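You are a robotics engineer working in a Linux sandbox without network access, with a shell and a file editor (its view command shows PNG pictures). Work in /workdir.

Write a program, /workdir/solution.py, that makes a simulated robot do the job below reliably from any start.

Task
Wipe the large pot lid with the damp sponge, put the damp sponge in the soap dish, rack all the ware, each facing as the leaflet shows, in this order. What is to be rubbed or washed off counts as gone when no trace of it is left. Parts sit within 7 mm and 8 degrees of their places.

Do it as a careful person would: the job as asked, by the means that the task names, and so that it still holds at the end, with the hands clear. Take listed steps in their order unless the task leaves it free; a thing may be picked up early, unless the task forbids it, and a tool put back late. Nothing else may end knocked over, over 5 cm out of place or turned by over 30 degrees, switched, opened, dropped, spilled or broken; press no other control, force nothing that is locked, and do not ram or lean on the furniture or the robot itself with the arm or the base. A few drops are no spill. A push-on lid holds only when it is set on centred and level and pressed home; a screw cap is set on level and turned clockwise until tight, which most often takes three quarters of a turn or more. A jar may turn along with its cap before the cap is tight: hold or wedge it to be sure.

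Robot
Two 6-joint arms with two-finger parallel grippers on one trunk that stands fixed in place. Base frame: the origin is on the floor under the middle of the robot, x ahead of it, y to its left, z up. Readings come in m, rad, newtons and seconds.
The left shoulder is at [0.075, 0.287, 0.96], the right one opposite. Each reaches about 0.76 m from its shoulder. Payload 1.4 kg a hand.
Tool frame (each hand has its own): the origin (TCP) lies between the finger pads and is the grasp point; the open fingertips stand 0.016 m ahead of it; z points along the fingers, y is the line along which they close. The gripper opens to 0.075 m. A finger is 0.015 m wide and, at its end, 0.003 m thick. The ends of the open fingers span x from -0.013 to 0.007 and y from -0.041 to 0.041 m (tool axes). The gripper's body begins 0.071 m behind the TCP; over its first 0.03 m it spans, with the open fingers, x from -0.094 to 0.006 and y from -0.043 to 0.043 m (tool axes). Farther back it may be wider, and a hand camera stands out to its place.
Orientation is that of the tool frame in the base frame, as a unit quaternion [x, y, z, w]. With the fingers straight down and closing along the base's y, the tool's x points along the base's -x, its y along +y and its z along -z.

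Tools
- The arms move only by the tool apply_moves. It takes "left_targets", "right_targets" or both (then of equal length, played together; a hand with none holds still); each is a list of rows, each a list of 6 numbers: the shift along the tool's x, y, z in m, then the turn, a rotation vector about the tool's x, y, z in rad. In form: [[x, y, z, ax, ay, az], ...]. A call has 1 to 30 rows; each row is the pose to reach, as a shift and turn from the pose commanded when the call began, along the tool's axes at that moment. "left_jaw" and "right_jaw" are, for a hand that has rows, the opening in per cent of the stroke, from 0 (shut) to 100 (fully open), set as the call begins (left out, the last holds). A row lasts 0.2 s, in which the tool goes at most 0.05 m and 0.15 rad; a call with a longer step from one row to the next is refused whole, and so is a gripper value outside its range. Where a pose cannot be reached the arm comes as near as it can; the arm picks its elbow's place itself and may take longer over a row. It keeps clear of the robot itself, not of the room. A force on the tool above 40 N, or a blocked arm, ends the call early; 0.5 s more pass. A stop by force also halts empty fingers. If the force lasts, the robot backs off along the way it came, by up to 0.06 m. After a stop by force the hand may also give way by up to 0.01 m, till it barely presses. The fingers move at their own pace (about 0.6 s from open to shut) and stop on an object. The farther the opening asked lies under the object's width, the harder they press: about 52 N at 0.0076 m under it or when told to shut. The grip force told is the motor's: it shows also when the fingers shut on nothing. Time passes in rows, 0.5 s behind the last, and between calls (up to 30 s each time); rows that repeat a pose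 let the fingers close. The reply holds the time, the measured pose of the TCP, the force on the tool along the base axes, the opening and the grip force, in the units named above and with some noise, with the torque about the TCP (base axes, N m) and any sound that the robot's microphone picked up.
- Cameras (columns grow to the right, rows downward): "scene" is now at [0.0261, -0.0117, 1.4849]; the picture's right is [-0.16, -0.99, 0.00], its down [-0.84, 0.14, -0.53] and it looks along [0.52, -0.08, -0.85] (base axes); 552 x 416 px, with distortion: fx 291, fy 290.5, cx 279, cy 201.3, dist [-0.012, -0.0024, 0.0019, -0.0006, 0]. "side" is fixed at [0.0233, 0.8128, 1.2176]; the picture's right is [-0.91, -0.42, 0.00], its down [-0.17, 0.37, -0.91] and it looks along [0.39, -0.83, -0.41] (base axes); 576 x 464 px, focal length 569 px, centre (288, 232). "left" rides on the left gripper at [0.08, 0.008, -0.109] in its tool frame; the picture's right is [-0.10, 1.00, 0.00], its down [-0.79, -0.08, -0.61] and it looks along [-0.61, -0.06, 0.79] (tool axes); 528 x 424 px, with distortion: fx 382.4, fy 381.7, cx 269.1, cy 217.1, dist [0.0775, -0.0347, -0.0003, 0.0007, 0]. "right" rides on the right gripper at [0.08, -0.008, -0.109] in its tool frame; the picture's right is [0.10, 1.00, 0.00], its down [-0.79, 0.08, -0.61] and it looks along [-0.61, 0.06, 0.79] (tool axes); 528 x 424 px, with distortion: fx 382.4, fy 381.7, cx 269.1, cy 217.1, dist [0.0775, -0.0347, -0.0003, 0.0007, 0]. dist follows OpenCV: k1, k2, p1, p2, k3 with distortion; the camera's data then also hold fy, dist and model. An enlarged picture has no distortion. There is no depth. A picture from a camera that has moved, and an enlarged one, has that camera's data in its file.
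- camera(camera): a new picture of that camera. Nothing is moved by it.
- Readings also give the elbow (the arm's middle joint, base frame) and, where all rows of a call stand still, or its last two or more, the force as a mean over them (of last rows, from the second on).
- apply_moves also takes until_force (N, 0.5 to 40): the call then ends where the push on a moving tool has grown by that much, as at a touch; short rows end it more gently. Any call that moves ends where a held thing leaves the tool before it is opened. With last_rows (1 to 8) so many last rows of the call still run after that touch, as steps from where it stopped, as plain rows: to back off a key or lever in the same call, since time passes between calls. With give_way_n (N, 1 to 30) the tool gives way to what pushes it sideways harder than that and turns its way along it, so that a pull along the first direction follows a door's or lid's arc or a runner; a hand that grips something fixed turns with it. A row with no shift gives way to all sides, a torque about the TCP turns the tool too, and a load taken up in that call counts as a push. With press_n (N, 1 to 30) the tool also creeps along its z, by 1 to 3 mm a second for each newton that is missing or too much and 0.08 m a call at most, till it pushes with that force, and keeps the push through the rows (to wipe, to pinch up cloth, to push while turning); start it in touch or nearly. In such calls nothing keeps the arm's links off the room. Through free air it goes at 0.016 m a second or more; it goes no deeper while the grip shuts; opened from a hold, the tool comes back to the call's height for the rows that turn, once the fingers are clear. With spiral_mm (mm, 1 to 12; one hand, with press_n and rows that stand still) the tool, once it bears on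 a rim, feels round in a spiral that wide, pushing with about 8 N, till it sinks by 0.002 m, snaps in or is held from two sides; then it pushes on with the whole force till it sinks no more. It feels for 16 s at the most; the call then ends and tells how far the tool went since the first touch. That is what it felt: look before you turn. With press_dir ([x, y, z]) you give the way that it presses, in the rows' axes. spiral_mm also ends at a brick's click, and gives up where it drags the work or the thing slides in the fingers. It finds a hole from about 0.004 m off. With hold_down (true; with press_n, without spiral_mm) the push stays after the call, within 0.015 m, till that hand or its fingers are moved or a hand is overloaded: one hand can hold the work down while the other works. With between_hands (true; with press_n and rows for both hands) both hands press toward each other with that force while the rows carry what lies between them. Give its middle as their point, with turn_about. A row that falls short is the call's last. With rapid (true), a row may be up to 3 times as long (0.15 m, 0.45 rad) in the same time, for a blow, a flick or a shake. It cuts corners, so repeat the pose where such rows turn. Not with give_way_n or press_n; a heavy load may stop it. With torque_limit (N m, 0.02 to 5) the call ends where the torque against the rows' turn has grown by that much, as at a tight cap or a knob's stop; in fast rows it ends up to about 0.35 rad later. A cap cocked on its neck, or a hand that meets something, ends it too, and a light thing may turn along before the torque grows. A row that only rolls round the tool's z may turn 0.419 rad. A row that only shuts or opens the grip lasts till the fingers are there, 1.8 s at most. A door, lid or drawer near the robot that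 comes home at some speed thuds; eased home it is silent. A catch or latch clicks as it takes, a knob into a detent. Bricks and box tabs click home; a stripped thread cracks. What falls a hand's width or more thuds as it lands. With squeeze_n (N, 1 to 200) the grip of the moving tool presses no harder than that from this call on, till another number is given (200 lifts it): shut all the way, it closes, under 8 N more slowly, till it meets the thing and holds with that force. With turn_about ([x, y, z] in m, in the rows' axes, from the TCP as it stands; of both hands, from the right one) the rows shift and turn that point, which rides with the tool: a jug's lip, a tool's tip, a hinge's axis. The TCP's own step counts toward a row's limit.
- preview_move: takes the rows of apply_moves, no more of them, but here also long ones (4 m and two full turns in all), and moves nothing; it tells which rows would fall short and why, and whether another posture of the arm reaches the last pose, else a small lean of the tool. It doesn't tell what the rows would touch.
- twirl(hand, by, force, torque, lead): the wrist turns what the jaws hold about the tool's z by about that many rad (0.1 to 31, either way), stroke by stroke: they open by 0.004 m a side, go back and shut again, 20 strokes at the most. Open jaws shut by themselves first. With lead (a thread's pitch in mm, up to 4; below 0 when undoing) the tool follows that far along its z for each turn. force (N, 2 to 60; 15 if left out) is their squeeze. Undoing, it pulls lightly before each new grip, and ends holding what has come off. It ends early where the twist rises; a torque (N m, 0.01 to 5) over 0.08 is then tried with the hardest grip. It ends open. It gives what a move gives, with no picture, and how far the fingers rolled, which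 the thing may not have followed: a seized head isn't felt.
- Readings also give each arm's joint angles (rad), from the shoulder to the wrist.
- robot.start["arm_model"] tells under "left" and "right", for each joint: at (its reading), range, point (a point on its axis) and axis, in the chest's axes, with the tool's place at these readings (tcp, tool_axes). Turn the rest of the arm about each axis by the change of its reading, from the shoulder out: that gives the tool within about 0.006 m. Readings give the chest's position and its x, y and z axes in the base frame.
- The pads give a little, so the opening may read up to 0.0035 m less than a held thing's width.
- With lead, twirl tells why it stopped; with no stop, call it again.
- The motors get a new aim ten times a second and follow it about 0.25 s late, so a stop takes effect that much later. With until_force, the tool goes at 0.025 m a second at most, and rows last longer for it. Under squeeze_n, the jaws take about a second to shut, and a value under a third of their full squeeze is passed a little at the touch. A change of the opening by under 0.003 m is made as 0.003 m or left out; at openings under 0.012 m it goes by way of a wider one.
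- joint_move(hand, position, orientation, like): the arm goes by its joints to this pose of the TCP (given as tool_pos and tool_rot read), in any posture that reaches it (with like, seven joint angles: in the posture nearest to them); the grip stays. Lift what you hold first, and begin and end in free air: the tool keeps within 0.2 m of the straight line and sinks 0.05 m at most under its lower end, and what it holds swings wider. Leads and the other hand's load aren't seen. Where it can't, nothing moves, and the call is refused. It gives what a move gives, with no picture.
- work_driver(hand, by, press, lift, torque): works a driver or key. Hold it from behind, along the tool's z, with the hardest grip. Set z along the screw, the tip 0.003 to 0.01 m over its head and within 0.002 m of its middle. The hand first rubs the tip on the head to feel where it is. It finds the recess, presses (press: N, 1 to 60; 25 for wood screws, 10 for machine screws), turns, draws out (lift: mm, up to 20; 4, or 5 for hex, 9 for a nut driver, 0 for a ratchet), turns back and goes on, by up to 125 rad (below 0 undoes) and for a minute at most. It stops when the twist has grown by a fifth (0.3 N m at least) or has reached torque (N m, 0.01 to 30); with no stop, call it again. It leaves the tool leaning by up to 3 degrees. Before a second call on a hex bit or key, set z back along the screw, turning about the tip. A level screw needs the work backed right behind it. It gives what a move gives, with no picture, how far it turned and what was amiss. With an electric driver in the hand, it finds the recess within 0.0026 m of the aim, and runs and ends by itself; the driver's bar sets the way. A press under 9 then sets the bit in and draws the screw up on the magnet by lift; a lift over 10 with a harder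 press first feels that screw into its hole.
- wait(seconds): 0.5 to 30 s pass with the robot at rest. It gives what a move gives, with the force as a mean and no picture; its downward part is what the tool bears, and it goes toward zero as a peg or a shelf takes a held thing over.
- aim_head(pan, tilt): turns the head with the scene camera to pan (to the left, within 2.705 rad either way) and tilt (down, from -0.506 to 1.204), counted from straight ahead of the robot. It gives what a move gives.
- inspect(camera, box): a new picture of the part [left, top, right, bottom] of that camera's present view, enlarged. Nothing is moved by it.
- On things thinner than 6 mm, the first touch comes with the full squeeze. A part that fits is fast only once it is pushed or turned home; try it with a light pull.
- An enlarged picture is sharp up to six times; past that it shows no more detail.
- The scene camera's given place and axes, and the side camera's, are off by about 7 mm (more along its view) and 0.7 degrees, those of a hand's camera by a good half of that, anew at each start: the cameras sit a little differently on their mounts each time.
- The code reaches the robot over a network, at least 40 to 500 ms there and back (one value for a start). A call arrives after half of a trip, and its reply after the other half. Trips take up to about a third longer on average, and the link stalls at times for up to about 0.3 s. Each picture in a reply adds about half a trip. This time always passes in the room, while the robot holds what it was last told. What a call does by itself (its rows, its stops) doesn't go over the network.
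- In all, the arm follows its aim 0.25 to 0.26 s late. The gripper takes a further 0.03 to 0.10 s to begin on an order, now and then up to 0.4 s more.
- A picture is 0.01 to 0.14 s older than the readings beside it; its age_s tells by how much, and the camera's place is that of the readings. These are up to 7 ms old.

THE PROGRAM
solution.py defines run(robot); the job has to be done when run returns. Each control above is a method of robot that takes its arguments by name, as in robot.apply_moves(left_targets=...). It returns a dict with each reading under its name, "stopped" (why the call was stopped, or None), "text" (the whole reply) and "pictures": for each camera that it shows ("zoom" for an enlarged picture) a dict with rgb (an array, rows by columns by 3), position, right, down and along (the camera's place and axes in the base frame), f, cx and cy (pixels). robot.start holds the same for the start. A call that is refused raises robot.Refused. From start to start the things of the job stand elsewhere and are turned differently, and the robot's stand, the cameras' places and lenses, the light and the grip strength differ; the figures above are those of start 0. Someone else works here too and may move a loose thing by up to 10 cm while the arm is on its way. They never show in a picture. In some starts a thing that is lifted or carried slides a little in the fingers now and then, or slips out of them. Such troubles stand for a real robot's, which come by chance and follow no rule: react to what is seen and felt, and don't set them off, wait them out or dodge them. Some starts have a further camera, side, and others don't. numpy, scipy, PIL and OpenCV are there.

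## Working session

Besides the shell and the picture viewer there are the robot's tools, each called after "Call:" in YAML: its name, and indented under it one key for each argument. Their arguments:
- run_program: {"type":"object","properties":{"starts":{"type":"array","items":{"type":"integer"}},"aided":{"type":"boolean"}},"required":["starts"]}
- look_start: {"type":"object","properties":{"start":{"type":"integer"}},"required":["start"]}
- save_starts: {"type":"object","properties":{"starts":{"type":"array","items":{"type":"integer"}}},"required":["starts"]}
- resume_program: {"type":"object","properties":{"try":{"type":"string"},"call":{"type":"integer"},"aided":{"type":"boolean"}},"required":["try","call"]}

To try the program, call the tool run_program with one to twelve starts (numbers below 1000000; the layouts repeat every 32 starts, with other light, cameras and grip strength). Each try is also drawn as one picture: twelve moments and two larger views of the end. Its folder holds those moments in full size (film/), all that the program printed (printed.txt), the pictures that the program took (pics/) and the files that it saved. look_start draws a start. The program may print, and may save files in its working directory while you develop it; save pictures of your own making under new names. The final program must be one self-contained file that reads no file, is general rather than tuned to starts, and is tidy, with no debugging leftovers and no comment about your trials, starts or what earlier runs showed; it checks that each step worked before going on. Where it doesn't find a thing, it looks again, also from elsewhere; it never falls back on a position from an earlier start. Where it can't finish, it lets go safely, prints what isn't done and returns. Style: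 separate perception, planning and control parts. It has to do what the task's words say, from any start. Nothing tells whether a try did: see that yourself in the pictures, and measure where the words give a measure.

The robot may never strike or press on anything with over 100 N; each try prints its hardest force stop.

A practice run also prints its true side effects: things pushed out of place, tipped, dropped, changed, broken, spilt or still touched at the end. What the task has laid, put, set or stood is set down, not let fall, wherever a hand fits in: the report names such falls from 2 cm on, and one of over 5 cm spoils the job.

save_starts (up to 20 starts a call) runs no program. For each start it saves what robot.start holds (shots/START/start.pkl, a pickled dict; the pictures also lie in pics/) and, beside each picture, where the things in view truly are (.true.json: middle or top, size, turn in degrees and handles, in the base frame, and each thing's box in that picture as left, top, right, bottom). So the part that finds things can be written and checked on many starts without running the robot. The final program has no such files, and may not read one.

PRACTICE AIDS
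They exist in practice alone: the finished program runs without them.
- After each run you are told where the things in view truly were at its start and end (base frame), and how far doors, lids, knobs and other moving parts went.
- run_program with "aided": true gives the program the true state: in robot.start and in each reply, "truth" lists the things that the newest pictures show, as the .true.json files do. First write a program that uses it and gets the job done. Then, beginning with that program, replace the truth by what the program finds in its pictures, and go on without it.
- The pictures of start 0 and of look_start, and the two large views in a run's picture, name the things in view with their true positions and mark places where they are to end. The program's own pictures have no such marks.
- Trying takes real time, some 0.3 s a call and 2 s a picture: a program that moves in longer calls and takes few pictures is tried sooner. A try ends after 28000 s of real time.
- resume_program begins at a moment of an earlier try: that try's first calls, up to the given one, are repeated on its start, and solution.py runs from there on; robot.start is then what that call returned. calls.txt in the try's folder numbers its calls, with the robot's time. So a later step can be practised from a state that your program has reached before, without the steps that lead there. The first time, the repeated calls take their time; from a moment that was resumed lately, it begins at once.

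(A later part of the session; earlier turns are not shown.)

```bash
cd /workdir; cat src/80_workplace.py
```

```text
# ======================================================================================
# Control: moving among the things, and keeping track of them
# ======================================================================================

TABLE_HEIGHT = 0.742
PARKED = {"left": tool_pose((0.2, 0.55, 0.24), 1.0), "right": tool_pose((0.17, -0.58, 0.24), -1.1)}


class Workplace:
    """Keeps the site up to date and brings the arms to poses in it."""

    def __init__(self, robot):
        self.robot, self.scene = robot, None
        self.lost = []  # the kind of each thing that has been looked for in vain
        self.orderly = None  # the last view from above in which nothing was seen astray
        self.refuted = []  # poses at which a hand's camera has not found what seemed to lie there
        self.arms = {hand: Arm(robot, hand, shift(0.0, 0.0, -TABLE_HEIGHT)) for hand in HANDS}
        self.site = Site({hand: arm.calibration for hand, arm in self.arms.items()})

    # ----- moves

    def planner(self, hand):
        """A planner that also knows the other arm as it stands, and what that holds."""
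        other = self.arms[HANDS[1 - HANDS.index(hand)]]
        planner = self.site.planner(hand, [arm.held for arm in self.arms.values()],
                                    [Thing(other.held.kind, other.at @ other.in_hand)] if other.held else [])
        planner.solids += arm_solids(other.calibration, other.q, other.opening)
        return planner

    def go(self, hand, T, jaw=None):
        """Travel to a tool pose, clear of everything."""
        arm, planner = self.arms[hand], self.planner(hand)
        body = hand_points(arm.opening if arm.held else max(arm.opening, jaw or 0.0))
        if arm.held:
            body = np.vstack([body] + [carried(arm.in_hand, solid.hull()) for solid in arm.held.kind.solids])
        arm.anchor()
        if planner.ease(T) < -0.1 or planner.room(T, body) < -0.004:
            raise Trouble(f"the {hand} hand cannot get there")
        arm.travel(planner.route(arm.aim, arm.calibration.joints(T)[0], body), jaw)

    def park(self, *hands):
        for hand in hands or sorted(HANDS, key=lambda hand: -self.arms[hand].at[2, 3]):
            if not self.arms[hand].held and norm(gap(self.arms[hand].at, PARKED[hand])[:3]) > 0.05:
                self.go(hand, PARKED[hand])

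    # ----- the scene camera

    def enlarged(self, box):
        view = View(self.robot.inspect(camera="scene", box=box)["pictures"]["zoom"])
        view.at = self.scene.at @ inverse(self.scene.told) @ view.told
        return view

    def overhead(self, area):
        """A sharp view of an area, joined from enlarged pictures of the scene camera."""
        return overhead_view([self.enlarged(box) for box in zoom_boxes(self.scene, area, 4)], area)

    def around(self, point):
        """An enlarged picture of the scene camera about a point, with the arms masked out."""
        view = self.enlarged(zoom_boxes(self.scene, point + circle(0.07), 4)[0])
        for arm in self.arms.values():
            view.hide([solid.hull() for solid in arm_solids(arm.calibration, arm.q, arm.opening)])
        return view

    def find_drainer(self):
        """Fix the world frame on the drainer."""
        self.scene = View(self.robot.camera(camera="scene")["pictures"]["scene"])
        site, found = self.site, locate_drainer(self.scene)
        if found is None:
            raise Trouble("the drainer is not in sight")
        level = shift(0.0, 0.0, -found[2, 3])
        self.scene.at = level @ self.scene.told
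        view = self.overhead(carried(level @ found, corners((-0.16, 0.16), (-0.24, 0.24), (0.0, 0.07))))
        upright = shift(*found[:2, 3], 0.0) @ spin(Z, heading(found))
        fit = fit_pose([view], drainer_edges, inverse(level @ found) @ view.at, inverse(upright) @ view.at,
                       (0.02, 0.015), (6, 4, 3, 2, 2, 2), True)
        found = inverse(level) @ view.at @ inverse(fit.at)
        site.drainer = shift(*found[:2, 3], 0.0) @ spin(Z, heading(found))
        self.scene.at = site.drainer @ inverse(found) @ self.scene.told
        site.home, site.front, site.seats = site.drainer, table_front(self.scene, site.drainer), seats_in(site.drainer)
        for arm in self.arms.values():
            arm.calibration.base = shift(0.0, 0.0, -found[2, 3])

    def search(self, view):
        """Add the missing things that a picture shows.

        The large lid's x is turned to its stain.  In the dish the sponge lies higher, and its foot is lost in shade.
        """
        site, view = self.site, view.without(self.site.racked_parts(), 1)
        for thing in find_things(view, site.drainer, site.things):
            site.things.append(thing)
            if thing.kind is LARGE_LID:
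                stain = find_stain(view, thing)
                thing.at, site.stain_seen = thing.at @ spin(Z, stain or 0.0), stain is not None
        if site.sponge_is_in_dish():
            place = site.the(SPONGE).at[:3, 3]
            place[:] = *view.on_level(view.project(place)[0], DISH.height / 2)[:2], DISH_FLOOR

    def look_around(self):
        """Search the table from above with the hands' cameras until nothing is missing."""
        for hand in HANDS:
            for x, y in ((0.05, 0.42), (-0.2, 0.45), (-0.24, 0.15)):
                planner = self.planner(hand)
                tools = viewpoints(planner, [self.site.middle + [x, -SIDE[hand] * y, 0.0]], 0.045)
                if len(tools) and missing_from(self.site.things):
                    self.go(hand, loftiest(planner, tools), STROKE)
                    view = self.arms[hand].look()
                    self.search(view)
                    TRACE("survey", view, True)
            self.park(hand)

    def search_strays(self, view, expected):
        """Look, where the table has changed, for fallen things: those newly missing, or found far from where they were expected."""
        site = self.site
        spots = site.middle + corners(np.arange(-0.38, 0.26, 0.025), np.arange(-0.66, 0.66, 0.025), (0.0,))
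        moved = [thing for thing in site.things
                 if not thing.seat and not any(old.kind is thing.kind and not old.astray and alike(old.at, thing.at) for old in expected)]
        missing = missing_from(site.things + [Thing(kind, None) for kind in self.lost])
        for kind, found in [(thing.kind, thing) for thing in moved] + [(kind, None) for kind in missing]:
            others = [thing for thing in site.things if thing is not found]
            relief = Relief([carried(site.drainer, part) for part in DRAINER_WHITE + DRAINER_DARK]
                            + [solid.hull() for thing in others for solid in thing.solids])
            bare = view.without([part for thing in others if thing.kind in (kind, *CUPS) for part in thing.parts], 3)
            for thing in others:
                erase_edges(bare, thing)
            score, at = find_stray(bare, self.orderly, kind, relief, spots, self.refuted)
            TRACE("stray", bare, kind, None, score, at, found)
            if score > (edge_scores([bare], thing_edges(kind), found.at)[0] + 0.05 if found else 0.45):
                site.things = others + [Thing(kind, at, astray=at[2, 2] < 0.997 or at[2, 3] > 0.004)]

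    def survey(self, just_racked=None):
        """Find anew the drainer and all that is not in it, and see whether the thing just racked is in its seat."""
        self.park()
        site, expected = self.site, self.site.things
        view = self.overhead(site.middle + corners((-0.42, 0.26), (-0.7, 0.7), (0.0, 0.09)))
        site.move_drainer(sight_drainer_from_above(view, site.drainer, site.racked_parts()))
        doubtful = just_racked if just_racked and not is_seated(view, just_racked.seat, site.things) else None
        site.things = [thing for thing in site.things if thing.seat and thing is not doubtful]
        self.search(view)
        for seat in site.open_seats():
            if seat.kind in missing_from(site.things) and self.orderly and is_seated(view, seat, site.things, 0.55):
                site.things.append(Thing(seat.kind, seat.rest, seat))
        if self.orderly:
            self.search_strays(view.without(site.racked_parts(), 1), expected)
        for cup in site.loose(CADDY):
            if is_end_for_end(view, cup.at, expected):
                cup.at, cup.astray = cup.at @ end_for_end(CADDY), True
        TRACE("survey", view, not doubtful)
        if not any(thing.astray for thing in site.things):
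            self.orderly = view
        if all(arm.calibration.mount_fit for arm in self.arms.values()):
            if missing_from(site.things) not in ([], self.lost):
                self.look_around()
            if doubtful and doubtful.kind in missing_from(site.things):
                site.things.append(replace(doubtful, askew=True))
            self.lost = missing_from(site.things)

    # ----- the hands' cameras

    def sight(self, hand, view, search):
        """Improve an arm's calibration by a picture that shows the drainer."""
        arm, expected = self.arms[hand], inverse(self.site.drainer) @ view.at
        fit = sight_drainer(view, expected, search and len(arm.calibration.sightings) < 2) or search and sight_drainer(view, expected, True)
        TRACE("sighted", arm, view, fit)
        if fit:
            arm.calibration.add(arm.q, fit, self.site.drainer)

    def calibrate(self, hand):
        arm, views, visited = self.arms[hand], [], []
        while len(arm.calibration.sightings) < 7 or not arm.calibration.mount_fit:
            if len(views) > 16:
                raise Trouble(f"the {hand} camera does not make out the drainer")
            self.go(hand, looking_pose(self.planner(hand), self.site.drainer, visited), STROKE)
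            visited.append(arm.q)
            views.append(arm.look())
            self.sight(hand, views[-1], True)
            if len(views) > 3 and not arm.calibration.mount_fit:
                arm.calibration.mount_fit = sight_fingers(views, arm.opening, arm.calibration.nominal_mount)
                arm.calibration.solve()
        self.park(hand)
```

```bash
cd /workdir; cat src/65_strategy.py
```

```text
# ======================================================================================
# Planning: which hand moves what, and in which order
# ======================================================================================

GOOD = 1.7  # the merit from which a plan is taken without looking further


class Site:
    """What is where on the table, and how the arms stand to it."""

    def __init__(self, calibrations):
        self.calibrations = calibrations
        self.drainer, self.home, self.front = None, None, None  # its pose, its first pose, the x of the table's edge
        self.things, self.seats, self.stain_seen, self.mishaps = [], [], False, []

    @property
    def middle(self):
        return self.home[:3, 3]

    @property
    def near_end(self):
        """The sign of the drainer's x at the end that faces the robot."""
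        return -np.sign(self.home[0, 0])

    def drainer_is_displaced(self):
        return self.drainer is not None and norm(gap(self.drainer, self.home)[:3]) > 0.043

    def loose(self, kind):
        return [thing for thing in self.things if thing.kind is kind and thing.seat is None]

    def the(self, kind):
        if not self.loose(kind):
            raise Trouble(f"the {kind.name} is not in sight")
        return self.loose(kind)[0]

    def sponge_is_in_dish(self):
        return any(lies_in(sponge, dish) and not sponge.astray for sponge in self.loose(SPONGE) for dish in self.loose(DISH))

    def open_seats(self):
        return [seat for seat in self.seats if all(thing.seat is not seat for thing in self.things)]

    def racked_parts(self):
        return [part for thing in self.things if thing.seat for part in thing.parts]

    def move_drainer(self, at):
        moved, self.drainer = at @ inverse(self.drainer), at
        for seat in self.seats:
            seat.at, seat.rest = moved @ seat.at, moved @ seat.rest
        for thing in self.things:
            thing.at = thing.seat.rest if thing.seat else thing.at

    def obstacles(self, but=(), more=()):
        """The solids on the table, without some things and with others that are not there yet.

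        What stands behind the drainer is left alone, and cups that could topple get a wide berth.
        """
        things = [thing for thing in self.things + list(more) if thing not in but]
        berths = [drum(thing.kind.radius + 0.002, 0.03, thing.kind.height + 0.005).moved(thing.at)
                  for thing in things if thing.kind in (TUMBLER, CADDY) and not thing.seat]
        behind = block((self.middle[0] + 0.17, 1.3), (-0.9, self.middle[1] + 0.2), (0.0, 0.3))
        return ([behind] + [solid.moved(self.drainer) for solid in DRAINER_SOLIDS]
                + berths + [solid for thing in things for solid in thing.solids])

    def planner(self, hand, but=(), more=()):
        if self.drainer is None:
            solids = [block((0.1, 1.2), (-1.0, 1.0), (-0.1, 0.1))]
        else:
            solids = [block((self.front - 0.02, 1.3), (-1.0, 1.0), (-0.1, -SKIM))] + self.obstacles(but, more)
        return Planner(self.calibrations[hand], [part.moved(self.calibrations[hand].foot()) for part in TRUNK] + solids, self.mishaps)

    def free_spots(self, thing, step, but=(), more=(), inset=0.75):
        """Poses where a thing would stand clear, `inset` radii or more from the table's edge; the nearest to it first."""
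        (x, y, _), radius, wide = self.middle, thing.kind.radius, 0.58 if thing.kind is SPONGE else 0.52
        spots = corners(np.arange(self.front + inset * radius, x + 0.1, step), y + np.arange(-wide, wide + 0.01, step), (0.0,))
        rings = np.vstack([circle(radius, 0.006, 24), circle(radius / 2, 0.006, 8)])
        spots = spots[clearance(spots[:, None] + rings, self.obstacles((thing, *but), more)) > 0.013]
        return pose(None, spots[np.argsort(norm(spots - thing.at[:3, 3]))])


@dataclass
class Move:
    """A hand, its grasp on a thing, how the thing then hangs in it (both in the thing's frame), and where it goes."""
    merit: float
    hand: str
    thing: Thing
    grasp: np.ndarray
    hold: np.ndarray
    seat: Seat = None


def both(first, second):
    """The merit of two steps, mostly that of the worse."""
    return 0.6 * np.minimum(first, second) + 0.2 * (first + second)


def best_of(moves):
    return max((move for move in moves if move and move.merit > -np.inf), key=lambda move: move.merit, default=None)


def seat_on_table(kind, at):
    return Seat(kind, at, at[2, 3], kind.round)


def way_to_swivel(site, planner, lid, hold, angle):
    """The merit and tool poses of the best way to stand a held lid on its far edge, turn the hand about the knob, and lift it.

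    The lid stands aslant, so that the table keeps it from turning along with the hand, and if it can be away from the front.
    """
    axis, radius, spots = hold[:3, 1], lid.kind.radius, site.free_spots(Thing(BOWL, lid.at), 0.04, (lid,))
    on_edge = spin(axis, np.arctan2(radius, KNOB_MIDDLE) + 0.4 * np.sign(angle)) @ pose(None, radius * np.cross(Z, axis))
    places = (spots[:, None] @ spin(Z, degrees(0, 330, 30)) @ on_edge).reshape(-1, 4, 4)
    ways = shift(0.0, 0.0, [0.04, -0.002, -0.002, -0.002, 0.04]) @ places[:, None] @ swivelled(hold, angle * np.array([0, 0, 0.5, 1, 1]))
    clear = clearance(carried(shift(0.0, 0.0, 0.01) @ places, np.vstack(lid.kind.parts)[::2]), planner.solids) > 0.012
    scores = np.where(clear, merits(planner, ways, 2 * KNOB_RADIUS) - 3 * np.maximum(site.front + 0.1 - places[:, 0, 3], 0.0), -np.inf)
    return scores.max(), ways[scores.argmax()]


def prospects(site, thing, places, seat, more=()):
    """For each pose at which a thing might lie, the best move that takes it from there to a seat, or None."""
    handling, spins, found = HANDLING[thing.kind], spins_of(thing.kind), [None] * len(places)
    if len(places) and toppled(places[0]):
        handling, spins = RIGHTING[thing.kind], spins[slant(places[0] @ spins) < 0.55]
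    for hand in HANDS:
        planner = site.planner(hand, (thing,), more)
        for grasp, hold, cost in zip(handling.grasps, handling.holds, handling.costs):
            turns = spins[(planner.ease(places[:, None] @ spins @ grasp) > 0).any(0)]
            seating = ways_to_seat(planner, seat, turns @ hold)[0] if len(turns) else np.zeros(0)
            if (angle := swivel_in(thing.kind, hold)) and np.isfinite(seating).any():
                seating = np.minimum(seating, way_to_swivel(site, planner, thing, grasp, angle)[0])
            turns, seating = turns[seating > -np.inf], seating[seating > -np.inf]
            if len(turns):
                turned_to = places[:, None] @ turns
                scores = both(merits(planner, ways_to_take(turned_to @ grasp), handling.jaw), seating) - cost - slant(turned_to)
                found = [best_of([old, Move(row.max(), hand, thing, turns[row.argmax()] @ grasp, turns[row.argmax()] @ hold, seat)])
                         for old, row in zip(found, scores)]
    return found


def direct_move(site, thing, seat):
    return prospects(site, thing, thing.at[None], seat)[0]


def within_reach(site, thing, places):
    """Those of these poses that a hand reaches in a grasp in which it can take the thing."""
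    handling, reached = (RIGHTING if toppled(thing.at) else HANDLING)[thing.kind], np.zeros(len(places), bool)
    for hand in HANDS:
        planner, grasps = site.planner(hand, (thing,)), spins_of(thing.kind)[:, None] @ handling.grasps
        for k in np.flatnonzero(np.isfinite(merits(planner, ways_to_take(thing.at @ grasps), handling.jaw)).any(0)):
            reached |= (planner.ease(places[:, None] @ grasps[:, k]) > 0).any(1)
    return places[reached]


def plan_moves(site, things, seat):
    """The moves that bring one of these things to a seat: one, or two by way of a free spot; none if there is no way."""
    direct = best_of(direct_move(site, thing, seat) for thing in things)
    plans = [[direct]] if direct else []
    for thing in things:
        if plans and worth(plans[-1]) > GOOD:
            break
        places = site.free_spots(thing, 0.04)
        if not thing.kind.round:
            places = (places[:, None] @ spin(Z, degrees(0, 135, 45))).reshape(-1, 4, 4)
        if toppled(thing.at):
            places = (places[:60:4, None] @ on_side(thing.kind, degrees(0, 330, 30))).reshape(-1, 4, 4)
        places = within_reach(site, thing, places)
        ahead = [(move, at) for move, at in zip(prospects(site, thing, places, seat), places) if move]
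        ahead.sort(key=lambda found: -found[0].merit)
        for k, (second, at) in enumerate(ahead[::2] + ahead[1::2]):
            first = direct_move(site, thing, seat_on_table(thing.kind, at))
            plans = sorted(plans + [[first, second]] * bool(first), key=worth)
            if first and first.merit > min(second.merit, 2.0) or k >= (7 if plans else 40):
                break
    return max(plans, key=worth, default=[])


def worth(moves):
    return min(move.merit for move in moves) - 0.4 * (len(moves) - 1)


def righting_moves(site, stray):
    """The moves that stand a thing that has gone astray on a free spot; a toppled cup may first have to be laid otherwise."""
    seats, direct = [seat_on_table(stray.kind, spot) for spot in site.free_spots(stray, 0.07)[:24]], None
    for seat in seats:
        direct = best_of([direct, direct_move(site, stray, seat)])
        if direct and direct.merit > GOOD:
            return [direct]
    plans = [moves for seat in seats[:12:3] if toppled(stray.at) and (moves := plan_moves(site, [stray], seat))]
    return max(plans + [[direct]] * bool(direct), key=worth, default=[])


def move_in_dish(site, sponge, seat):
    """The move that centres the sponge in the dish, or None; the fingers stay above the rim, so as not to take the dish along."""
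    return best_of(Move(merit - cost, hand, sponge, grasp, grasp, seat)
                   for hand in HANDS for grasps in spins_of(SPONGE)[:, None] @ ABOVE_RIM.grasps
                   for scores in [merits(site.planner(hand, (sponge, seat.host)), ways_to_take(sponge.at @ grasps), STROKE)]
                   for merit, cost, grasp in zip(scores, 4 * ABOVE_RIM.costs, grasps))


def access(site, seat, more=()):
    """How well any hand can get at a seat, from -2 (not at all) up to GOOD."""
    handling, best = HANDLING[seat.kind], -2.0
    for hand in HANDS:
        planner = site.planner(hand, more=more)
        for k in np.argsort(handling.costs):
            best = max(best, ways_to_seat(planner, seat, handling.holds[k:k + 1])[0][0] - handling.costs[k])
            if best > GOOD:
                return GOOD
    return best


def next_moves(site, things):
    """The moves that bring one of these things to the first seat that can be filled well, and without barring the way to another.

    What has gone astray is first stood on the table.
    """
    plans, seats = [], [seat for seat in site.open_seats() if any(thing.kind is seat.kind for thing in things)]
    for thing in things:
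        if moves := thing.astray and righting_moves(site, thing):
            plans.append((worth(moves), moves))
            if worth(moves) > 1.0:
                return moves
    for seat in seats:
        if moves := plan_moves(site, [thing for thing in things if thing.kind is seat.kind and not thing.astray], seat):
            filled = [Thing(seat.kind, seat.rest, seat)]
            harms = [access(site, other) - after for other in seats if other is not seat
                     for after in [access(site, other, filled)] if after < GOOD]
            if worth(moves) > GOOD and max(harms, default=0.0) < 0.15:
                return moves
            gain_by_waiting = max(access(site, seat) - worth(moves), 0.0)
            plans.append((GOOD - gain_by_waiting - 3 * max(harms, default=0.0), moves))
    return max(plans, key=lambda plan: plan[0], default=(0.0, []))[1]


# ----- drawing the drainer nearer, and pushing it back

GYRATION, LONGEST_SHOVE = 0.18, 0.045  # how widely the drainer's weight is spread on the table; how far it is slid in one go


@dataclass
class Shove:
    """The fingers pull or push the drainer at `y` till its middle has slid by `slide` along its x; it turns as it goes."""
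    y: float
    slide: float

    @property
    def effect(self):
        turn = spin(Z, -self.slide * self.y / GYRATION ** 2 / 2)
        return turn @ shift(self.slide, 0.0, 0.0) @ turn


def room_after(site, shove, thing):
    """How far a thing would stand from the drainer after a shove; below zero, how far it would be pushed."""
    outline_ = carried(inverse(site.drainer @ shove.effect), np.vstack(thing.parts))
    return (np.abs(outline_[:, :2]) - [TRAY_X, TRAY_Y]).max(1).min()


def in_the_way(site, shove):
    return [thing for kind in WARE for thing in site.loose(kind) if room_after(site, shove, thing) < 0.008]


def way_to_shove(site, shove):
    """The hand for the first stretch of a shove and its poses (clear of the drainer, ready, at the end), or None.

    To pull, the fingers stand behind the nearest wire; to push, they lean toward the tray's wall.
    """
    sense, stretch = np.sign(shove.slide), replace(shove, slide=np.clip(shove.slide, -LONGEST_SHOVE, LONGEST_SHOVE))
    pushing = sense != site.near_end
    x, z, leans = (TRAY_X + 0.012, 0.028, degrees(18, 54, 6)[::-1]) if pushing else (SLOTS[0][0], WIRE_Z - 0.004, degrees(0, 30, 6))
    leans, rolls = np.repeat(leans, 2), np.tile([np.pi / 2, -np.pi / 2], len(leans))
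    ready = tool_pose((site.near_end * x - 0.01 * sense, shove.y, z), np.arccos(-site.near_end), leans, rolls)
    ways = site.drainer @ np.stack([ready @ shift(0.0, 0.0, -0.06), ready, stretch.effect @ shift(0.009 * sense, 0.0, 0.0) @ ready], 1)
    scores = np.array([merits(planner, ways[:, :1 + pushing], 0.0) + 3 * np.minimum(planner.ease(ways).min(-1), 0.2)
                       for planner in map(site.planner, HANDS)]) - 2 * np.abs(leans - leans[0])
    side, best = np.unravel_index(scores.argmax(), scores.shape)
    return (HANDS[side], *ways[best]) if scores.max() > 0.5 else None


def plan_pull(site, dish_at_first):
    """The pull, if any, that brings all seats well within reach.  It costs merit if it has to be undone, or if ware is in its way.

    Only for a seat that cannot be reached otherwise may it nudge the soap dish, by a finger's width in all.
    """
    slides, best, chosen = np.arange(0.115 - norm(gap(site.drainer, site.home)[:3]), 0.005, -0.007)[::-1], -np.inf, None
    for pull in [None] + [Shove(y, site.near_end * slide) for slide in slides for y in (0.075, 0.12, 0.168)]:
        after, cost = copy(site), 0.0
        if pull:
            after.drainer = site.drainer @ pull.effect
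            cost = 0.2 + 6 * abs(pull.slide) + 2 * abs(heading(pull.effect)) if way_to_shove(site, pull) else np.inf
            room = min(room_after(site, pull, dish) for dish in [dish_at_first] + site.loose(DISH))
            cost += len(in_the_way(site, pull)) + (0.0 if room > 0.008 else 6.0 if room > -0.016 else np.inf)
        after.things, merit = [], -cost - 1.5 * after.drainer_is_displaced()
        filled = [Thing(seat.kind, seat.rest, seat) for seat in seats_in(after.drainer)]
        for k, thing in enumerate(filled):
            if merit > best:
                lack = GOOD - access(after, thing.seat, filled[:min(k, len(SLOTS))])
                merit -= lack + 2 * lack ** 2
        if merit > best:
            best, chosen = merit, pull
    return chosen


def move_clear_of(site, pull, thing):
    """A move that takes a thing well out of the way of a pull."""
    spots = site.free_spots(thing, 0.05)
    spots = spots[DRAINER_SOLIDS[0].moved(site.drainer @ pull.effect).distance(spots[:, :3, 3]) > 0.1]
    return best_of(direct_move(site, thing, seat_on_table(thing.kind, spot)) for spot in spots[:24])


def plan_push(site):
    """The next push toward the drainer's first pose.  Loaded, it is walked back end by end, and stops short of what stands behind."""
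    ends = corners((site.near_end * TRAY_X,), (-0.19, 0.19), (0.0,))
    lags = (carried(inverse(site.drainer) @ site.home, ends) - ends)[:, 0] + 0.015 * site.near_end
    y, lag = max(zip(ends[:, 1], lags), key=lambda end: -site.near_end * end[1])
    return Shove(y, lag / (1 + (y / GYRATION) ** 2))


# ----- wiping

WIPE_ARC, WIPE_SWING, WIPE_SLOPE = np.radians(20), np.radians(23), np.radians(14)


@dataclass
class WipePlan:
    """Where the lid is to lie, with x toward the wiping hand; how that holds the sponge, and the other the knob."""
    merit: float
    wiper: str
    holder: str
    at: np.ndarray
    hold: np.ndarray
    knob_grasp: np.ndarray

    def stroke(self, angles, height):
        return shift(0.0, 0.0, height) @ self.at @ sponge_on_dome(angles, WIPE_SLOPE) @ self.hold

    def aside(self, distance):
        """Where the wiping hand waits."""
        return self.stroke(0.0, 0.06) @ shift(0.0, 0.0, -distance)

    def on_knob(self, angles):
        return self.at @ spin(Z, angles) @ self.knob_grasp


def wipe_plan(site, wiper, holder, hold, places, costs):
    """The best plan to wipe the lid at one of these poses with this hold on the sponge, or None."""
    moved = site.loose(LARGE_LID) + site.loose(SPONGE)
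    wiping, holding = site.planner(wiper, moved), site.planner(holder, moved)
    grasps, swings = spin(Z, degrees(150, 210, 15)) @ BY_KNOB.grasps[1], np.array([-WIPE_SWING, 0.0, WIPE_SWING])
    local = WipePlan(0.0, wiper, holder, np.eye(4), hold, grasps[:, None])
    strokes = np.concatenate([local.stroke(np.array([-WIPE_ARC, 0.0, WIPE_ARC]), 0.0), [local.aside(0.04)]])
    ways = places[:, None, None] @ np.concatenate([ways_to_take(grasps)[:, :-2], local.on_knob(swings)], 1)
    near = (wiping.ease(places[:, None] @ strokes).min(-1) > 0) & (holding.ease(ways).min(-1).max(-1) > 0)
    held = merits(holding, ways[near], BY_KNOB.jaw) - [0.3, 0.1, 0.0, 0.1, 0.3]
    scores = both(merits(wiping, places[near, None] @ strokes, 0.04), held.max(-1, initial=-np.inf)) - costs[near]
    for k in np.argsort(-scores)[:np.isfinite(scores).sum()]:
        plan = WipePlan(scores[k], wiper, holder, places[near][k], hold, grasps[held[k].argmax()])
        other = [solid for q in holding.calibration.joints(plan.on_knob(swings))[0] for solid in arm_solids(holding.calibration, q, 0.046)]
        if Planner(wiping.calibration, other).room(plan.at @ strokes, hand_points(0.04)).min() > 0.018:
            return plan
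    return None


def covers(at, sponge):
    """Whether the large lid, laid at this pose, would come too near the sponge."""
    return clearance(carried(at, np.vstack([circle(r, 0.006) for r in (0.04, LARGE_LID.radius)])), sponge.solids) < 0.01


def plan_wipe(site):
    """Where and how to wipe; it costs merit if the lid has to be moved for it, or the sponge.

    Where room is short, the search is finer and the lid may lie nearer the table's edge.
    """
    lid, sponge, plan = site.the(LARGE_LID), site.the(SPONGE), None
    for step, turn, inset in ((0.02, 15, 0.75), (0.01, 7.5, 0.75), (0.01, 7.5, 0.55)):
        spots = np.concatenate([[shift(*lid.at[:2, 3], 0.0)], site.free_spots(lid, step, (sponge,), inset=inset)])
        costs, headings = 0.3 * (np.arange(len(spots)) > 0) + 0.6 * covers(spots, sponge), spin(Z, degrees(0, 355, turn))
        places, costs = (spots[:, None] @ headings).reshape(-1, 4, 4), np.repeat(costs, len(headings))
        plan = best_of([plan] + [wipe_plan(site, wiper, holder, hold, places, costs + 0.4 * k) for wiper, holder in (HANDS, HANDS[::-1])
                                 for k, hold in enumerate(HANDLING[SPONGE].grasps[[5, 6, 4]])])
        if plan and plan.merit > GOOD:
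            break
    if plan is None:
        raise Trouble("there is no room for both hands at the lid")
    return plan


def move_aside(site, sponge, plan):
    """A move that takes the sponge out of the lid's way, to where it can be taken again."""
    lid, moves = Thing(LARGE_LID, plan.at), []
    for spot in site.free_spots(sponge, 0.03, more=(lid,))[:24]:
        for at in spot @ spin(Z, degrees(0, 135, 45)):
            onward = prospects(site, sponge, at[None], seat_on_dome(lid, heading(plan.at)), (lid,))[0]
            move = onward and direct_move(site, sponge, seat_on_table(SPONGE, at))
            if move:
                moves.append(replace(move, merit=both(move.merit, onward.merit)))
        if moves and best_of(moves).merit > 2.0:
            break
    return best_of(moves)


def grip_for_wiping(site, sponge, plan):
    """The move by which the wiping hand takes the sponge, where it lies, in its hold for wiping; or None."""
    grasps = spins_of(SPONGE) @ plan.hold
    scores = merits(site.planner(plan.wiper, (sponge,)), ways_to_take(sponge.at @ grasps), STROKE)
    return best_of(Move(score, plan.wiper, sponge, grasp, grasp) for score, grasp in zip(scores, grasps))
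```

```bash
cd /workdir; ls runs/066_start202/pics | grep -v json | sed -n '630,680p' | tr '\n' ' '; cat m.sh; cat dev/cups.py; cat src/10_models.py
```

```text
#!/bin/bash
# m.sh rundir pattern cols [w h]
python3 - "$@" <<'P'
import sys,glob,cv2,numpy as np
d,pat,cols=sys.argv[1],sys.argv[2],int(sys.argv[3])
fs=sorted(set(f for p in pat.split(',') for f in glob.glob(f'/workdir/runs/{d}/{p}') if not f.endswith('pkl')))
ims=[cv2.imread(f) for f in fs]
W=int(sys.argv[4]) if len(sys.argv)>4 else ims[0].shape[1];H=int(W*ims[0].shape[0]/ims[0].shape[1])
ims=[cv2.resize(i,(W,H),interpolation=cv2.INTER_AREA) for i in ims]
for i,f in zip(ims,fs): cv2.putText(i,f.split('/')[-1][:-4],(4,14),0,0.5,(0,0,255),1,cv2.LINE_AA)
while len(ims)%cols: ims.append(ims[0]*0)
cv2.imwrite('/workdir/pics/m.png',np.vstack([np.hstack(ims[i:i+cols]) for i in range(0,len(ims),cols)]));print(len(fs))
P
def run(robot):
    global WARE, slant
    w = begin(robot); w.wiped = True; WARE = (TUMBLER, CADDY); Job.put_sponge_away = lambda self: None
    rng = np.random.default_rng(int(abs(robot.start['left_tool_pos'][0]) * 1e5)); done = []; slid = []
    travel, grasp = Arm.travel, Handler.grasp
    def slant(at):
        s = np.abs(at[..., 2, 1])
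        return s if at.ndim == 3 else np.where(np.abs(at[..., 2, 2]) < 0.6, 4 * (0.5 - s), s)
    def dropping(arm, way, jaw=None):
        t = arm.held
        if t and not t.astray and done.count(t.kind) < 1 and t.kind in CUPS:
            qs = subdivided(arm.hand, np.vstack([arm.aim, way[1:]]), 0.033, 0.11); k = max(1, int(len(qs) * rng.uniform(0.2, 0.5))); done.append(t.kind)
            arm.play(qs[:k]); arm.play(qs[k:k + 2], min(arm.opening + 0.03, STROKE), squeeze_n=200)
            log('DROP', t.kind.name, k, len(qs), (arm.at @ arm.in_hand)[:3, 3] * 1000); arm.held = None
            raise Trouble('dropped')
        travel(arm, way, jaw)
    def high(self, move, depth=0.0):
        if move.thing.astray: log('SLANT %.2f' % (move.thing.at @ move.grasp)[2, 1])
        if move.seat.racked and move.thing.kind in done and move.thing.kind not in slid:
            slid.append(move.thing.kind); log('SLID')
            grasp(self, replace(move, grasp=shift(0, 0, 0.013) @ move.grasp), depth); self.arms[move.hand].in_hand = inverse(move.grasp)
        else: grasp(self, move, depth)
    Arm.travel, Handler.grasp = dropping, high
    guarded(w, w.do)
# ======================================================================================
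# Models: the drainer, the ware and the hand (m)
# ======================================================================================

# The drainer's frame: origin on the table under its middle, x toward the large lid's slot,
# y toward the wire slots.
TRAY_X, TRAY_Y, TRAY_FLOOR, TRAY_WALL = 0.139, 0.222, 0.0153, 0.0472
SLOT_Y, WIRE_Z, WIRE_RADIUS = 0.121, 0.0629, 0.0021
SLOTS = ((0.1251, 0.1015, 0.093), (0.0641, 0.0384, 0.078), (-0.0011, -0.0247, 0.078),
         (-0.0513, -0.0749, 0.078), (-0.1015, -0.1251, 0.078))  # rear wire, front wire, half length
PEG_YS = (-0.0209, -0.0981, -0.1753)
TALL_PEG, SHORT_PEG = (0.0, 0.022, 0.0071, 0.0653), (-0.0925, 0.0255, 0.012, 0.0374)  # x, foot, tip, top
RING_AT, RING_RADIUS, RING_TOP = (0.0922, -0.0981), 0.0336, 0.0444


def drainer_white_parts():
    """The drainer's white pieces, each as the corners of a convex body."""
    parts = []
    for k, (rear, front, half) in enumerate(SLOTS):
        for side in (-1, 1):
            bend = [(0.0, WIRE_Z), (half - 0.007, WIRE_Z), (half - 0.002, WIRE_Z - 0.002),
                    (half, WIRE_Z - 0.007), (half, TRAY_FLOOR)]
            for x in (rear, front):
                way = [(x, SLOT_Y + side * y, z) for y, z in bend]
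                parts += [rod(a, b, WIRE_RADIUS) for a, b in zip(way, way[1:])]
            if k + 1 < len(SLOTS):
                for y in (SLOT_Y + side * 0.016, SLOT_Y + side * 0.048):
                    parts.append(rod((front, y, WIRE_Z), (SLOTS[k + 1][0], y, WIRE_Z), WIRE_RADIUS))
    for x, foot, tip, top in (TALL_PEG, SHORT_PEG):
        fin = np.vstack([corners((-foot, foot), (-0.0014, 0.0014), (TRAY_FLOOR, TRAY_FLOOR + 0.0045)),
                         corners((-tip, tip), (-0.0014, 0.0014), (top,))])
        parts += [carried(shift(x, y, 0.0) @ spin(Z, a), fin) for y in PEG_YS for a in (-np.pi / 4, np.pi / 4)]
    parts.append(np.vstack([circle(RING_RADIUS, z, 32, RING_AT) for z in (TRAY_FLOOR, RING_TOP)]))
    parts += [corners((0.0, x), (y, y - np.sign(y) * 0.003), (TRAY_FLOOR, TRAY_WALL))
              for x in (-TRAY_X, TRAY_X) for y in (-TRAY_Y, TRAY_Y)]
    return parts


SKIM = 0.008  # floors count as this much lower, because fingertips are meant to come close to them
DRAINER_WHITE = drainer_white_parts()
DRAINER_DARK = [corners((x, x + 2 * TRAY_X / 3), (y, y + TRAY_Y / 2), (TRAY_FLOOR,))
                for x in np.arange(3) * 2 * TRAY_X / 3 - TRAY_X for y in np.arange(4) * TRAY_Y / 2 - TRAY_Y]
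DRAINER_SOLIDS = (
    [block((-TRAY_X, TRAY_X), (-TRAY_Y, TRAY_Y), (0.0, TRAY_FLOOR - SKIM)),
     block((-0.127, 0.127), (SLOT_Y - 0.08, SLOT_Y + 0.08), (0.0, WIRE_Z + WIRE_RADIUS)),
     block((0.099, 0.127), (SLOT_Y - 0.095, SLOT_Y + 0.095), (0.0, WIRE_Z + WIRE_RADIUS)),
     drum(RING_RADIUS, 0.0, RING_TOP, RING_AT)]
    + [block((s * TRAY_X, s * (TRAY_X - 0.003)), (-TRAY_Y, TRAY_Y), (0.0, 0.025)) for s in (-1, 1)]
    + [block((-TRAY_X, TRAY_X), (s * TRAY_Y, s * (TRAY_Y - 0.003)), (0.0, TRAY_WALL)) for s in (-1, 1)]
    + [drum((foot + 2 * tip) / 3, 0.0, top, (x, y)) for x, foot, tip, top in (TALL_PEG, SHORT_PEG) for y in PEG_YS])

KNOB_RADIUS, KNOB_LOW, KNOB_MIDDLE, KNOB_TOP = 0.015, 0.025, 0.031, 0.037
PLATE_RADIUS, PLATE_HEIGHT, FLANGE_Z = 0.0697, 0.015, 0.0137
DOME_RADIUS, DOME_TOP = 0.205, 0.0157
SPONGE_SIZE, DISH_SIZE, DISH_FLOOR = (0.085, 0.0555, 0.028), (0.119, 0.085, 0.016), 0.0035


@dataclass(eq=False)
class Kind:
    """A sort of thing; its frame is on the table under its middle, as it lies at the start.

    solids: its bulk.  parts: convex bodies that give its outline.  lines: closed edges
    that show within the outline from above.  tint: the name of its colour, at the height `height`.
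    """
    name: str
    count: int
    radius: float
    height: float
    tint: str
    solids: list
    parts: list
    lines: list
    round: bool = True


def turned(*profile):
    return np.vstack([circle(radius, z, 48) for radius, z in profile])


def oblong(x, y, z, corner):
    ring = circle(corner, z, 16)
    return ring + np.sign(circle(1.0, 0.0, 16) @ matrix(0.01 * Z).T) * [x / 2 - corner, y / 2 - corner, 0.0]


def lid_kind(name, radius):
    solids = [drum(radius, 0.0, 0.003), drum(radius - 0.015, 0.0, 0.01), drum(radius * 0.55, 0.0, 0.015),
              drum(KNOB_RADIUS, 0.0, KNOB_TOP)]
    parts = [turned((radius, 0.0012)), turned((radius - 0.008, 0.0012), (0.55 * radius, 0.011), (0.015, 0.0155)),
             turned((KNOB_RADIUS, KNOB_LOW), (KNOB_RADIUS, KNOB_TOP))]
    return Kind(name, 1, radius, KNOB_TOP, "black", solids, parts, [turned((radius - 0.008, 0.0012))])


def cup_kind(name, count, foot, top, height, tint):
    solids = [drum(foot, 0.0, height / 2), drum((foot + 2 * top) / 3, 0.0, height)]
    return Kind(name, count, max(foot, top), height, tint, solids, [turned((foot, 0.0), (top, height))],
                [turned((top, height)), turned((foot, 0.0))])


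def box_kind(name, size, corner, tint, hollow=False):
    x, y, z = size
    solids = [block((-x / 2, x / 2), (-y / 2, y / 2), (0.0, DISH_FLOOR if hollow else z))]
    for s in (-1, 1) if hollow else ():
        solids += [block((s * x / 2, s * (x / 2 - 0.002)), (-y / 2, y / 2), (0.0, z)),
                   block((-x / 2, x / 2), (s * y / 2, s * (y / 2 - 0.002)), (0.0, z))]
    rims = [oblong(x, y, z, corner)] + [oblong(x - 0.006, y - 0.006, z, corner)] * hollow
    return Kind(name, 1, np.hypot(x, y) / 2, z, tint, solids, [np.vstack([oblong(x, y, 0.0, corner), rims[0]])], rims, False)


LARGE_LID, SMALL_LID = lid_kind("large lid", 0.085), lid_kind("small lid", 0.07)
PLATE = Kind("plate", 3, PLATE_RADIUS, PLATE_HEIGHT, "any",
             [drum(0.055, 0.0, PLATE_HEIGHT), drum(PLATE_RADIUS, 0.01, PLATE_HEIGHT)],
             [turned((PLATE_RADIUS, 0.0147), (0.061, 0.0125)), turned((0.0505, 0.0), (0.061, 0.0125))],
             [turned((0.0607, 0.0131)), turned((0.0503, 0.0013))])
TUMBLER = cup_kind("tumbler", 3, 0.0293, 0.0243, 0.084, "steel")
BOWL = cup_kind("bowl", 3, 0.0327, 0.0285, 0.0343, "steel")
CADDY = cup_kind("cutlery cup", 1, 0.0275, 0.0285, 0.09, "teal")
SPONGE = box_kind("sponge", SPONGE_SIZE, 0.009, "green")
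DISH = box_kind("soap dish", DISH_SIZE, 0.001, "pink or green", hollow=True)
LIDS, CUPS = (LARGE_LID, SMALL_LID), (TUMBLER, BOWL, CADDY)
WARE = (*LIDS, PLATE, *CUPS)
KINDS = (SPONGE, DISH) + WARE


def on_side(cup, headings):
    """Poses of a cup that lies on the table with its middle over the origin and its top toward these headings."""
    top, foot = (line[0, 0] for line in cup.lines)
    return spin(Z, headings) @ shift(-cup.height / 2, 0.0, 0.0) @ spin(Y, np.pi / 2 + (foot - top) / cup.height) @ shift(-foot, 0.0, 0.0)


def end_for_end(cup):
    return shift(0.0, 0.0, cup.height) @ spin(Y, np.pi)


def toppled(at):
    return at[2, 2] < 0.6


@dataclass(eq=False)
class Thing:
    """A thing and its pose in the world; `seat` is the place in the drainer that it has been put in, perhaps askew.

    It is astray if it has fallen over, or onto something.
    """
    kind: Kind
    at: np.ndarray
    seat: "Seat" = None
    askew: bool = False
    astray: bool = False

    @property
    def solids(self):
        return [solid.moved(self.at) for solid in self.kind.solids]

    @property
    def parts(self):
        return [carried(self.at, part) for part in self.kind.parts]


def missing_from(things):
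    """The kind of each thing of the job that is not among these."""
    return [kind for kind in KINDS for _ in range(kind.count - sum(thing.kind is kind for thing in things))]


@dataclass(eq=False)
class Seat:
    """A pose that a thing is to take; `ridge` is the height of what surrounds it or goes into it there.

    host: the loose thing that bears it there.  rest: in the drainer, the pose that it settles in when let go.
    """
    kind: Kind
    at: np.ndarray
    ridge: float = 0.0
    any_way_round: bool = True
    host: Thing = None
    rest: np.ndarray = None

    @property
    def racked(self):
        return self.rest is not None


def seats_in(drainer):
    """Where the leaflet wants the ware, in its order.  Lids and plates sink against the front wires of their slots."""
    places = []
    for kind, (rear, _, _) in zip((LARGE_LID, SMALL_LID, PLATE, PLATE, PLATE), SLOTS):
        foot = shift(rear - 0.0045, SLOT_Y, 0.019)
        upright = shift(0.0, 0.0, kind.radius) @ (spin(Y, np.pi / 2) @ shift(0.0, 0.0, -FLANGE_Z) if kind is PLATE else spin(-Y, np.pi / 2))
        places.append((kind, foot @ upright, WIRE_Z, foot @ shift(0.002, 0.0, -0.0015) @ spin(-Y, np.radians(6)) @ upright))
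    for kind, (x, _, _, top) in ((TUMBLER, TALL_PEG), (BOWL, SHORT_PEG)):
        places += [(kind, shift(x, y, TRAY_FLOOR), top, shift(x, y, TRAY_FLOOR)) for y in PEG_YS]
    places.append((CADDY, shift(*RING_AT, TRAY_FLOOR), RING_TOP, shift(*RING_AT, TRAY_FLOOR)))
    return [Seat(kind, drainer @ at, ridge, rest=drainer @ rest) for kind, at, ridge, rest in places]


def seat_in_dish(dish):
    return Seat(SPONGE, dish.at @ shift(0.0, 0.0, DISH_FLOOR), dish.kind.height, host=dish)


def lies_in(sponge, dish):
    outline_ = carried(inverse(dish.at) @ sponge.at, sponge.kind.lines[0])
    return bool((np.abs(outline_[:, :2]) < np.array(DISH_SIZE[:2]) / 2).all())


def is_centred(sponge, dish):
    relative = inverse(dish.at) @ sponge.at
    return norm(relative[:2, 3]) < 0.0055 and abs(relative[1, 0]) < 0.1


def sponge_on_dome(angles, slope):
    """Poses of the sponge, in the large lid's frame, that lie on the dome with one end toward the knob."""
    return (shift(0.0, 0.0, DOME_TOP - DOME_RADIUS) @ spin(Z, angles) @ spin(Y, slope)
            @ shift(0.064 - DOME_RADIUS * slope, 0.0, DOME_RADIUS) @ spin(Z, np.pi))


def seat_on_dome(lid, facing):
    """The sponge at rest on the large lid and the table, on the side of the heading `facing`."""
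    return Seat(SPONGE, pose(None, lid.at[:3, 3]) @ sponge_on_dome(facing, np.radians(10)), KNOB_TOP, host=lid)


STROKE, FINGER_TIP = 0.075, 0.016
PADS, PINCH = shift(0.0, 0.0, 0.006), shift(0.0, 0.0, 0.012)  # where the fingers bear on a bulky thing, and on a plate
FINGER_SECTIONS = ((0.016, -0.006, 0.003), (0.008, -0.012, 0.0042), (0.0, -0.018, 0.0055), (-0.016, -0.031, 0.008),
                   (-0.026, -0.05, 0.013), (-0.036, -0.068, 0.018), (-0.048, -0.095, 0.022),
                   (-0.06, -0.095, 0.024), (-0.072, -0.095, 0.024))  # z, x of the slanted edge, thickness


def fingertip_parts(opening):
    """The last 32 mm of both fingers, as the hand's camera sees them."""
    h = opening / 2
    return [np.array([[0.0054, s * h, 0.016], [-0.0056, s * h, 0.016], [-0.0292, s * h, -0.016], [0.007, s * h, -0.016],
                      [0.0054, s * (h + 0.0029), 0.017], [0.007, s * (h + 0.0079), -0.016]]) for s in (-1, 1)]


def hand_parts(opening):
    """Convex pieces of the fingers and the palm."""
    parts = [corners((-0.096, 0.006), (-0.043, 0.043), (-0.058, -0.09))]
    for s in (-1, 1):
        slabs = [corners((x, 0.007), (s * opening / 2, s * (opening / 2 + t)), (z,)) for z, x, t in FINGER_SECTIONS]
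        parts += [np.vstack(slabs[:4]), np.vstack(slabs[3:])]
    return parts


@cache
def hand_points(opening):
    """Points on the surface of the hand with its camera, in the tool frame."""
    points = [corners(np.linspace(x, 0.007, 2 + int((0.007 - x) / 0.02)), (s * opening / 2, s * (opening / 2 + t)), (z,))
              for z, x, t in FINGER_SECTIONS for s in (-1, 1)]
    points += [[x, 0.0, z] for z, x, _ in FINGER_SECTIONS[4:7]]
    points.append(corners(np.linspace(-0.096, 0.005, 5), np.linspace(-0.043, 0.043, 5), (-0.061, -0.09)))
    points += [circle(0.031, z, 8, (-0.045, 0.0)) for z in (-0.11, -0.135, -0.16, -0.18, -0.2)]
    points.append(corners(np.linspace(0.0, 0.075, 6), (0.0,), (-0.118, -0.128)))
    points.append(corners((0.071, 0.105), (-0.021, 0.0, 0.021), (-0.121,)))
    points.append(corners((0.088,), (-0.021, 0.0, 0.021), (-0.104, -0.138)))
    return np.vstack(points + [corners((-0.096,), (-0.022, 0.022), (-0.112,))])
```

```bash
cd /workdir; grep -n "def sight_held" -A48 src/30_things.py; grep -n "def teal_edges_only" -A16 src/30_things.py; grep -n "def fit_pose" -A60 src/20_camera.py src/30_things.py | cut -d- -f2- | head -80
```

```text
111:def sight_held(views, kind, in_hand, opening):
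112-    """The pose of a held thing in the tool frame, or None.  The views' poses are given in that frame; the hand's own is first.
113-
114-    Of the cutlery cup little more than the rim tells how far it has slid, so the edges behind it are left out.
115-    """
116-    edges, reach, pinch, give, favour = thing_edges(kind, False), 0.02 if kind in CUPS else 0.014, PADS, 1.0, 0.22
117-    if kind is CADDY:
118-        views, favour = [teal_edges_only(view) for view in views], 0.06
119-    if kind is PLATE:
120-        reach, pinch, give = 0.004, PINCH, 0.03
121-        in_hand = max(plate_in_fingers(in_hand, opening, np.linspace(0.5, 1.4, 10)),
122-                      key=lambda at: edge_scores(views[:1], edges, at, np.outer(np.linspace(-0.001, 0.001, 9), Y)).max())
123-    guesses = pinch @ spin(Y, degrees(-33, 33, 3) if kind in LIDS else degrees(-24, 24, 3)) @ inverse(pinch) @ in_hand
124-    steps, spread = np.arange(-reach, reach + 1e-4, 0.001), (0.004, 0.001 * give, 0.004, 0.02 * give, 0.02, 0.01 * give)
125-    return best_fit(views, edges, in_hand, guesses, corners(steps, (0.0,), steps), spread, favour=favour)
126-
127-
128-def is_seated(view, seat, things, least=0.35):
129-    """Whether a picture shows a thing in this seat of the drainer, behind those that are racked before it."""
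130-    view = view.without([part for thing in things if thing.seat and thing.at[0, 3] < seat.rest[0, 3] - 0.03 for part in thing.parts], 2)
131-    steps = np.arange(-0.008, 0.0081, 0.002)
132-    at = best_fit([view], thing_edges(seat.kind, False), seat.rest, seat.rest[None], corners(steps, steps, (-0.002, 0.0, 0.002)),
133-                  (0.004, 0.05), least)
134-    return (at is not None and norm(at[:3, 3] - seat.rest[:3, 3]) < 0.007
135-            and angle_between(at[:3, 2], seat.rest[:3, 2]) < np.radians(8))
136-
137-
138-def dome_pixels(view, lid, angles, radii):
139-    return view.project(carried(lid.at @ spin(Z, angles), np.c_[radii, 0 * radii, DOME_TOP - radii ** 2 / (2 * DOME_RADIUS)]))[0]
140-
141-
142-def yellowness(view, lid, angles, glare):
143-    """How much yellower the middle ring of the dome is than its borders, at these angles of the lid; NaN where unseen."""
144-    pixels = dome_pixels(view, lid, angles, np.ravel([[0.026, 0.028, 0.03], [0.045, 0.048, 0.051], [0.063, 0.065, 0.067]]))
145-    colours = view.sample(view.smooth, pixels)
146-    seen = view.inside(pixels) & ~view.looked_up(view.hidden, pixels) & (colours.max(-1) < glare)
147-    tone = np.where(seen, np.log((colours[..., 0] + 10) / (colours[..., 2] + 10)), np.nan)
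148-    return tone.reshape(-1, 3, 3).mean(2) @ [-0.5, 1.0, -0.5]
149-
150-
151-def find_stain(view, lid):
152-    """The angle of the stain's middle in the lid's frame, or None if no stain stands out."""
153-    angles = degrees(0, 357, 3)
154-    stained = np.nan_to_num(yellowness(view, lid, angles, 245)) > 0.08
155-    if stained.sum() < 15:
156-        return None
157-    middle = np.angle(np.exp(1j * angles[stained]).sum())
158-    offsets = np.angle(np.exp(1j * (angles[stained] - middle)))
159-    return middle + np.percentile(offsets[np.abs(offsets) < 1.9], (4, 96)).mean()
54:def teal_edges_only(view):
55-    """The same picture with the grain left only on and beside what is more teal than the rest."""
56-    tealness, view = cv2.GaussianBlur(np.log(view.smooth + 5), (0, 0), 2.0) @ [-1.0, 0.5, 0.5], copy(view)
57-    teal = cv2.dilate((tealness > np.percentile(tealness, 60) + 0.2).astype(np.uint8), np.ones((13, 13)))
58-    view.grain = view.grain * teal[..., None]
59-    return view
60-
61-
62-def sightings(view, kind, spots, tint=None):
63-    """The best matches (score, pose) of a kind of thing lying at one of these spots."""
64-    if tint is not None:
65-        pixels = view.project(spots + kind.height * Z)[0]
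66-        spots = spots[view.looked_up(tint, pixels) & view.inside(pixels)]
67-    cells, cell_of = np.unique(np.floor(spots / 0.06), axis=0, return_inverse=True)
68-    matches, edges = [], thing_edges(kind)
69-    for cell in range(len(cells)):
70-        here = spots[cell_of == cell]
src/20_camera.py:202:def fit_pose(views, edges, start, expected, spread, reaches, of_camera=False):
203-    """The pose of a model at which its edges fall on those of pictures; or that of one camera to the model.
204-
205-    edges(view, at) gives the image to search, the model's edge points and their normals.
206-    spread tells how far the pose may well lie from `expected` (three shifts, three turns).
207-    A model may look half a pixel fatter or thinner than it is, so its size tells little about its distance.
208-    """
209-    prior, fitted = np.diag(np.repeat(spread, 6 // len(spread)) ** -2.0), start
210-
211-    def camera(view):
212-        return fitted if of_camera else inverse(fitted) @ view.at
213-
214-    def linearised(view, _, points, normals, aims):
215-        slopes = normal_slopes(view, points, normals, camera(view))
216-        rows = (np.c_[-slopes, np.cross(slopes, points - fitted[:3, 3])] if of_camera
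217-                else np.c_[slopes @ fitted[:3, :3].T, np.cross(points, slopes) @ fitted[:3, :3].T])
218-        misses = ((aims - view.project(points, camera(view))[0]) * normals).sum(1)
219-        weights = 0.3 / (1 + (misses / (0.3 * reach)) ** 2)
220-        fatness = 0.0 if of_camera else weights @ rows / (weights.sum() + 0.5 ** -2)
221-        return rows, weights[:, None] * (rows - fatness), misses
222-
223-    for reach in reaches:
224-        matches = [(view, *edge_matches(view, edges, camera(view), reach)) for view in views]
225-        sought = sum(match[1] for match in matches)
226-        if sought < 20:
227-            return Fit(start, np.zeros((6, 6)), 0.0, 0)
228-        for _ in range(3):
229-            rows, weighted, misses = (np.concatenate(column) for column in zip(*(linearised(*match) for match in matches)))
230-            information = weighted.T @ rows
231-            fitted = nudged(fitted, np.linalg.solve(information + prior, weighted.T @ misses - prior @ gap(fitted, expected)))
232-    agree = int((np.abs(misses) < 0.5 * reaches[-1]).sum())
233-    return Fit(fitted, information, agree / sought, agree)
234-
235-
236-def drainer_edges(view, at):
237-    points, normals = outline(view, DRAINER_WHITE, at)
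238-    outside = view.project(points, at)[0] + 2.5 * normals
239-    keep = view.looked_up(view.mask(DRAINER_DARK, at), outside) & ~view.looked_up(view.hidden, outside)
240-    return view.smooth.min(2), points[keep], normals[keep]
241-
242-
243-def drainer_guesses(view, at, reach, rolls, count):
244-    """Camera poses near `at` (drainer frame) from which the white parts best match the picture."""
245-    def band(image):
246-        return cv2.GaussianBlur(image, (0, 0), 1.2) - cv2.GaussianBlur(image, (0, 0), 7.0)
247-
248-    image = band(np.log(view.smooth.min(2) + 20)) * (view.hidden == 0)
249-    image = cv2.copyMakeBorder(image, reach, reach, reach, reach, cv2.BORDER_CONSTANT, value=0)
250-    guesses = []
251-    for roll in rolls:
252-        rolled = at @ spin(Z, roll)
253-        scores = cv2.matchTemplate(image, band(view.mask(DRAINER_WHITE, rolled).astype(np.float32)), cv2.TM_CCORR)
254-        rows, columns = np.nonzero(scores == cv2.dilate(scores, np.ones((9, 9))))
255-        for i in np.argsort(-scores[rows, columns])[:3]:
256-            turn = 0.9 * np.array([rows[i] - reach, reach - columns[i], 0.0]) / view.focal[0]
257-            guesses.append((scores[rows[i], columns[i]], rolled @ pose(matrix(turn))))
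258-    return [at for _, at in sorted(guesses, key=lambda g: -g[0])[:count]]
259-
260-
261-def sight_drainer(view, expected, search):
262-    """The pose of a hand's camera in the drainer's frame, or None; `search` also tries far from `expected`."""
```

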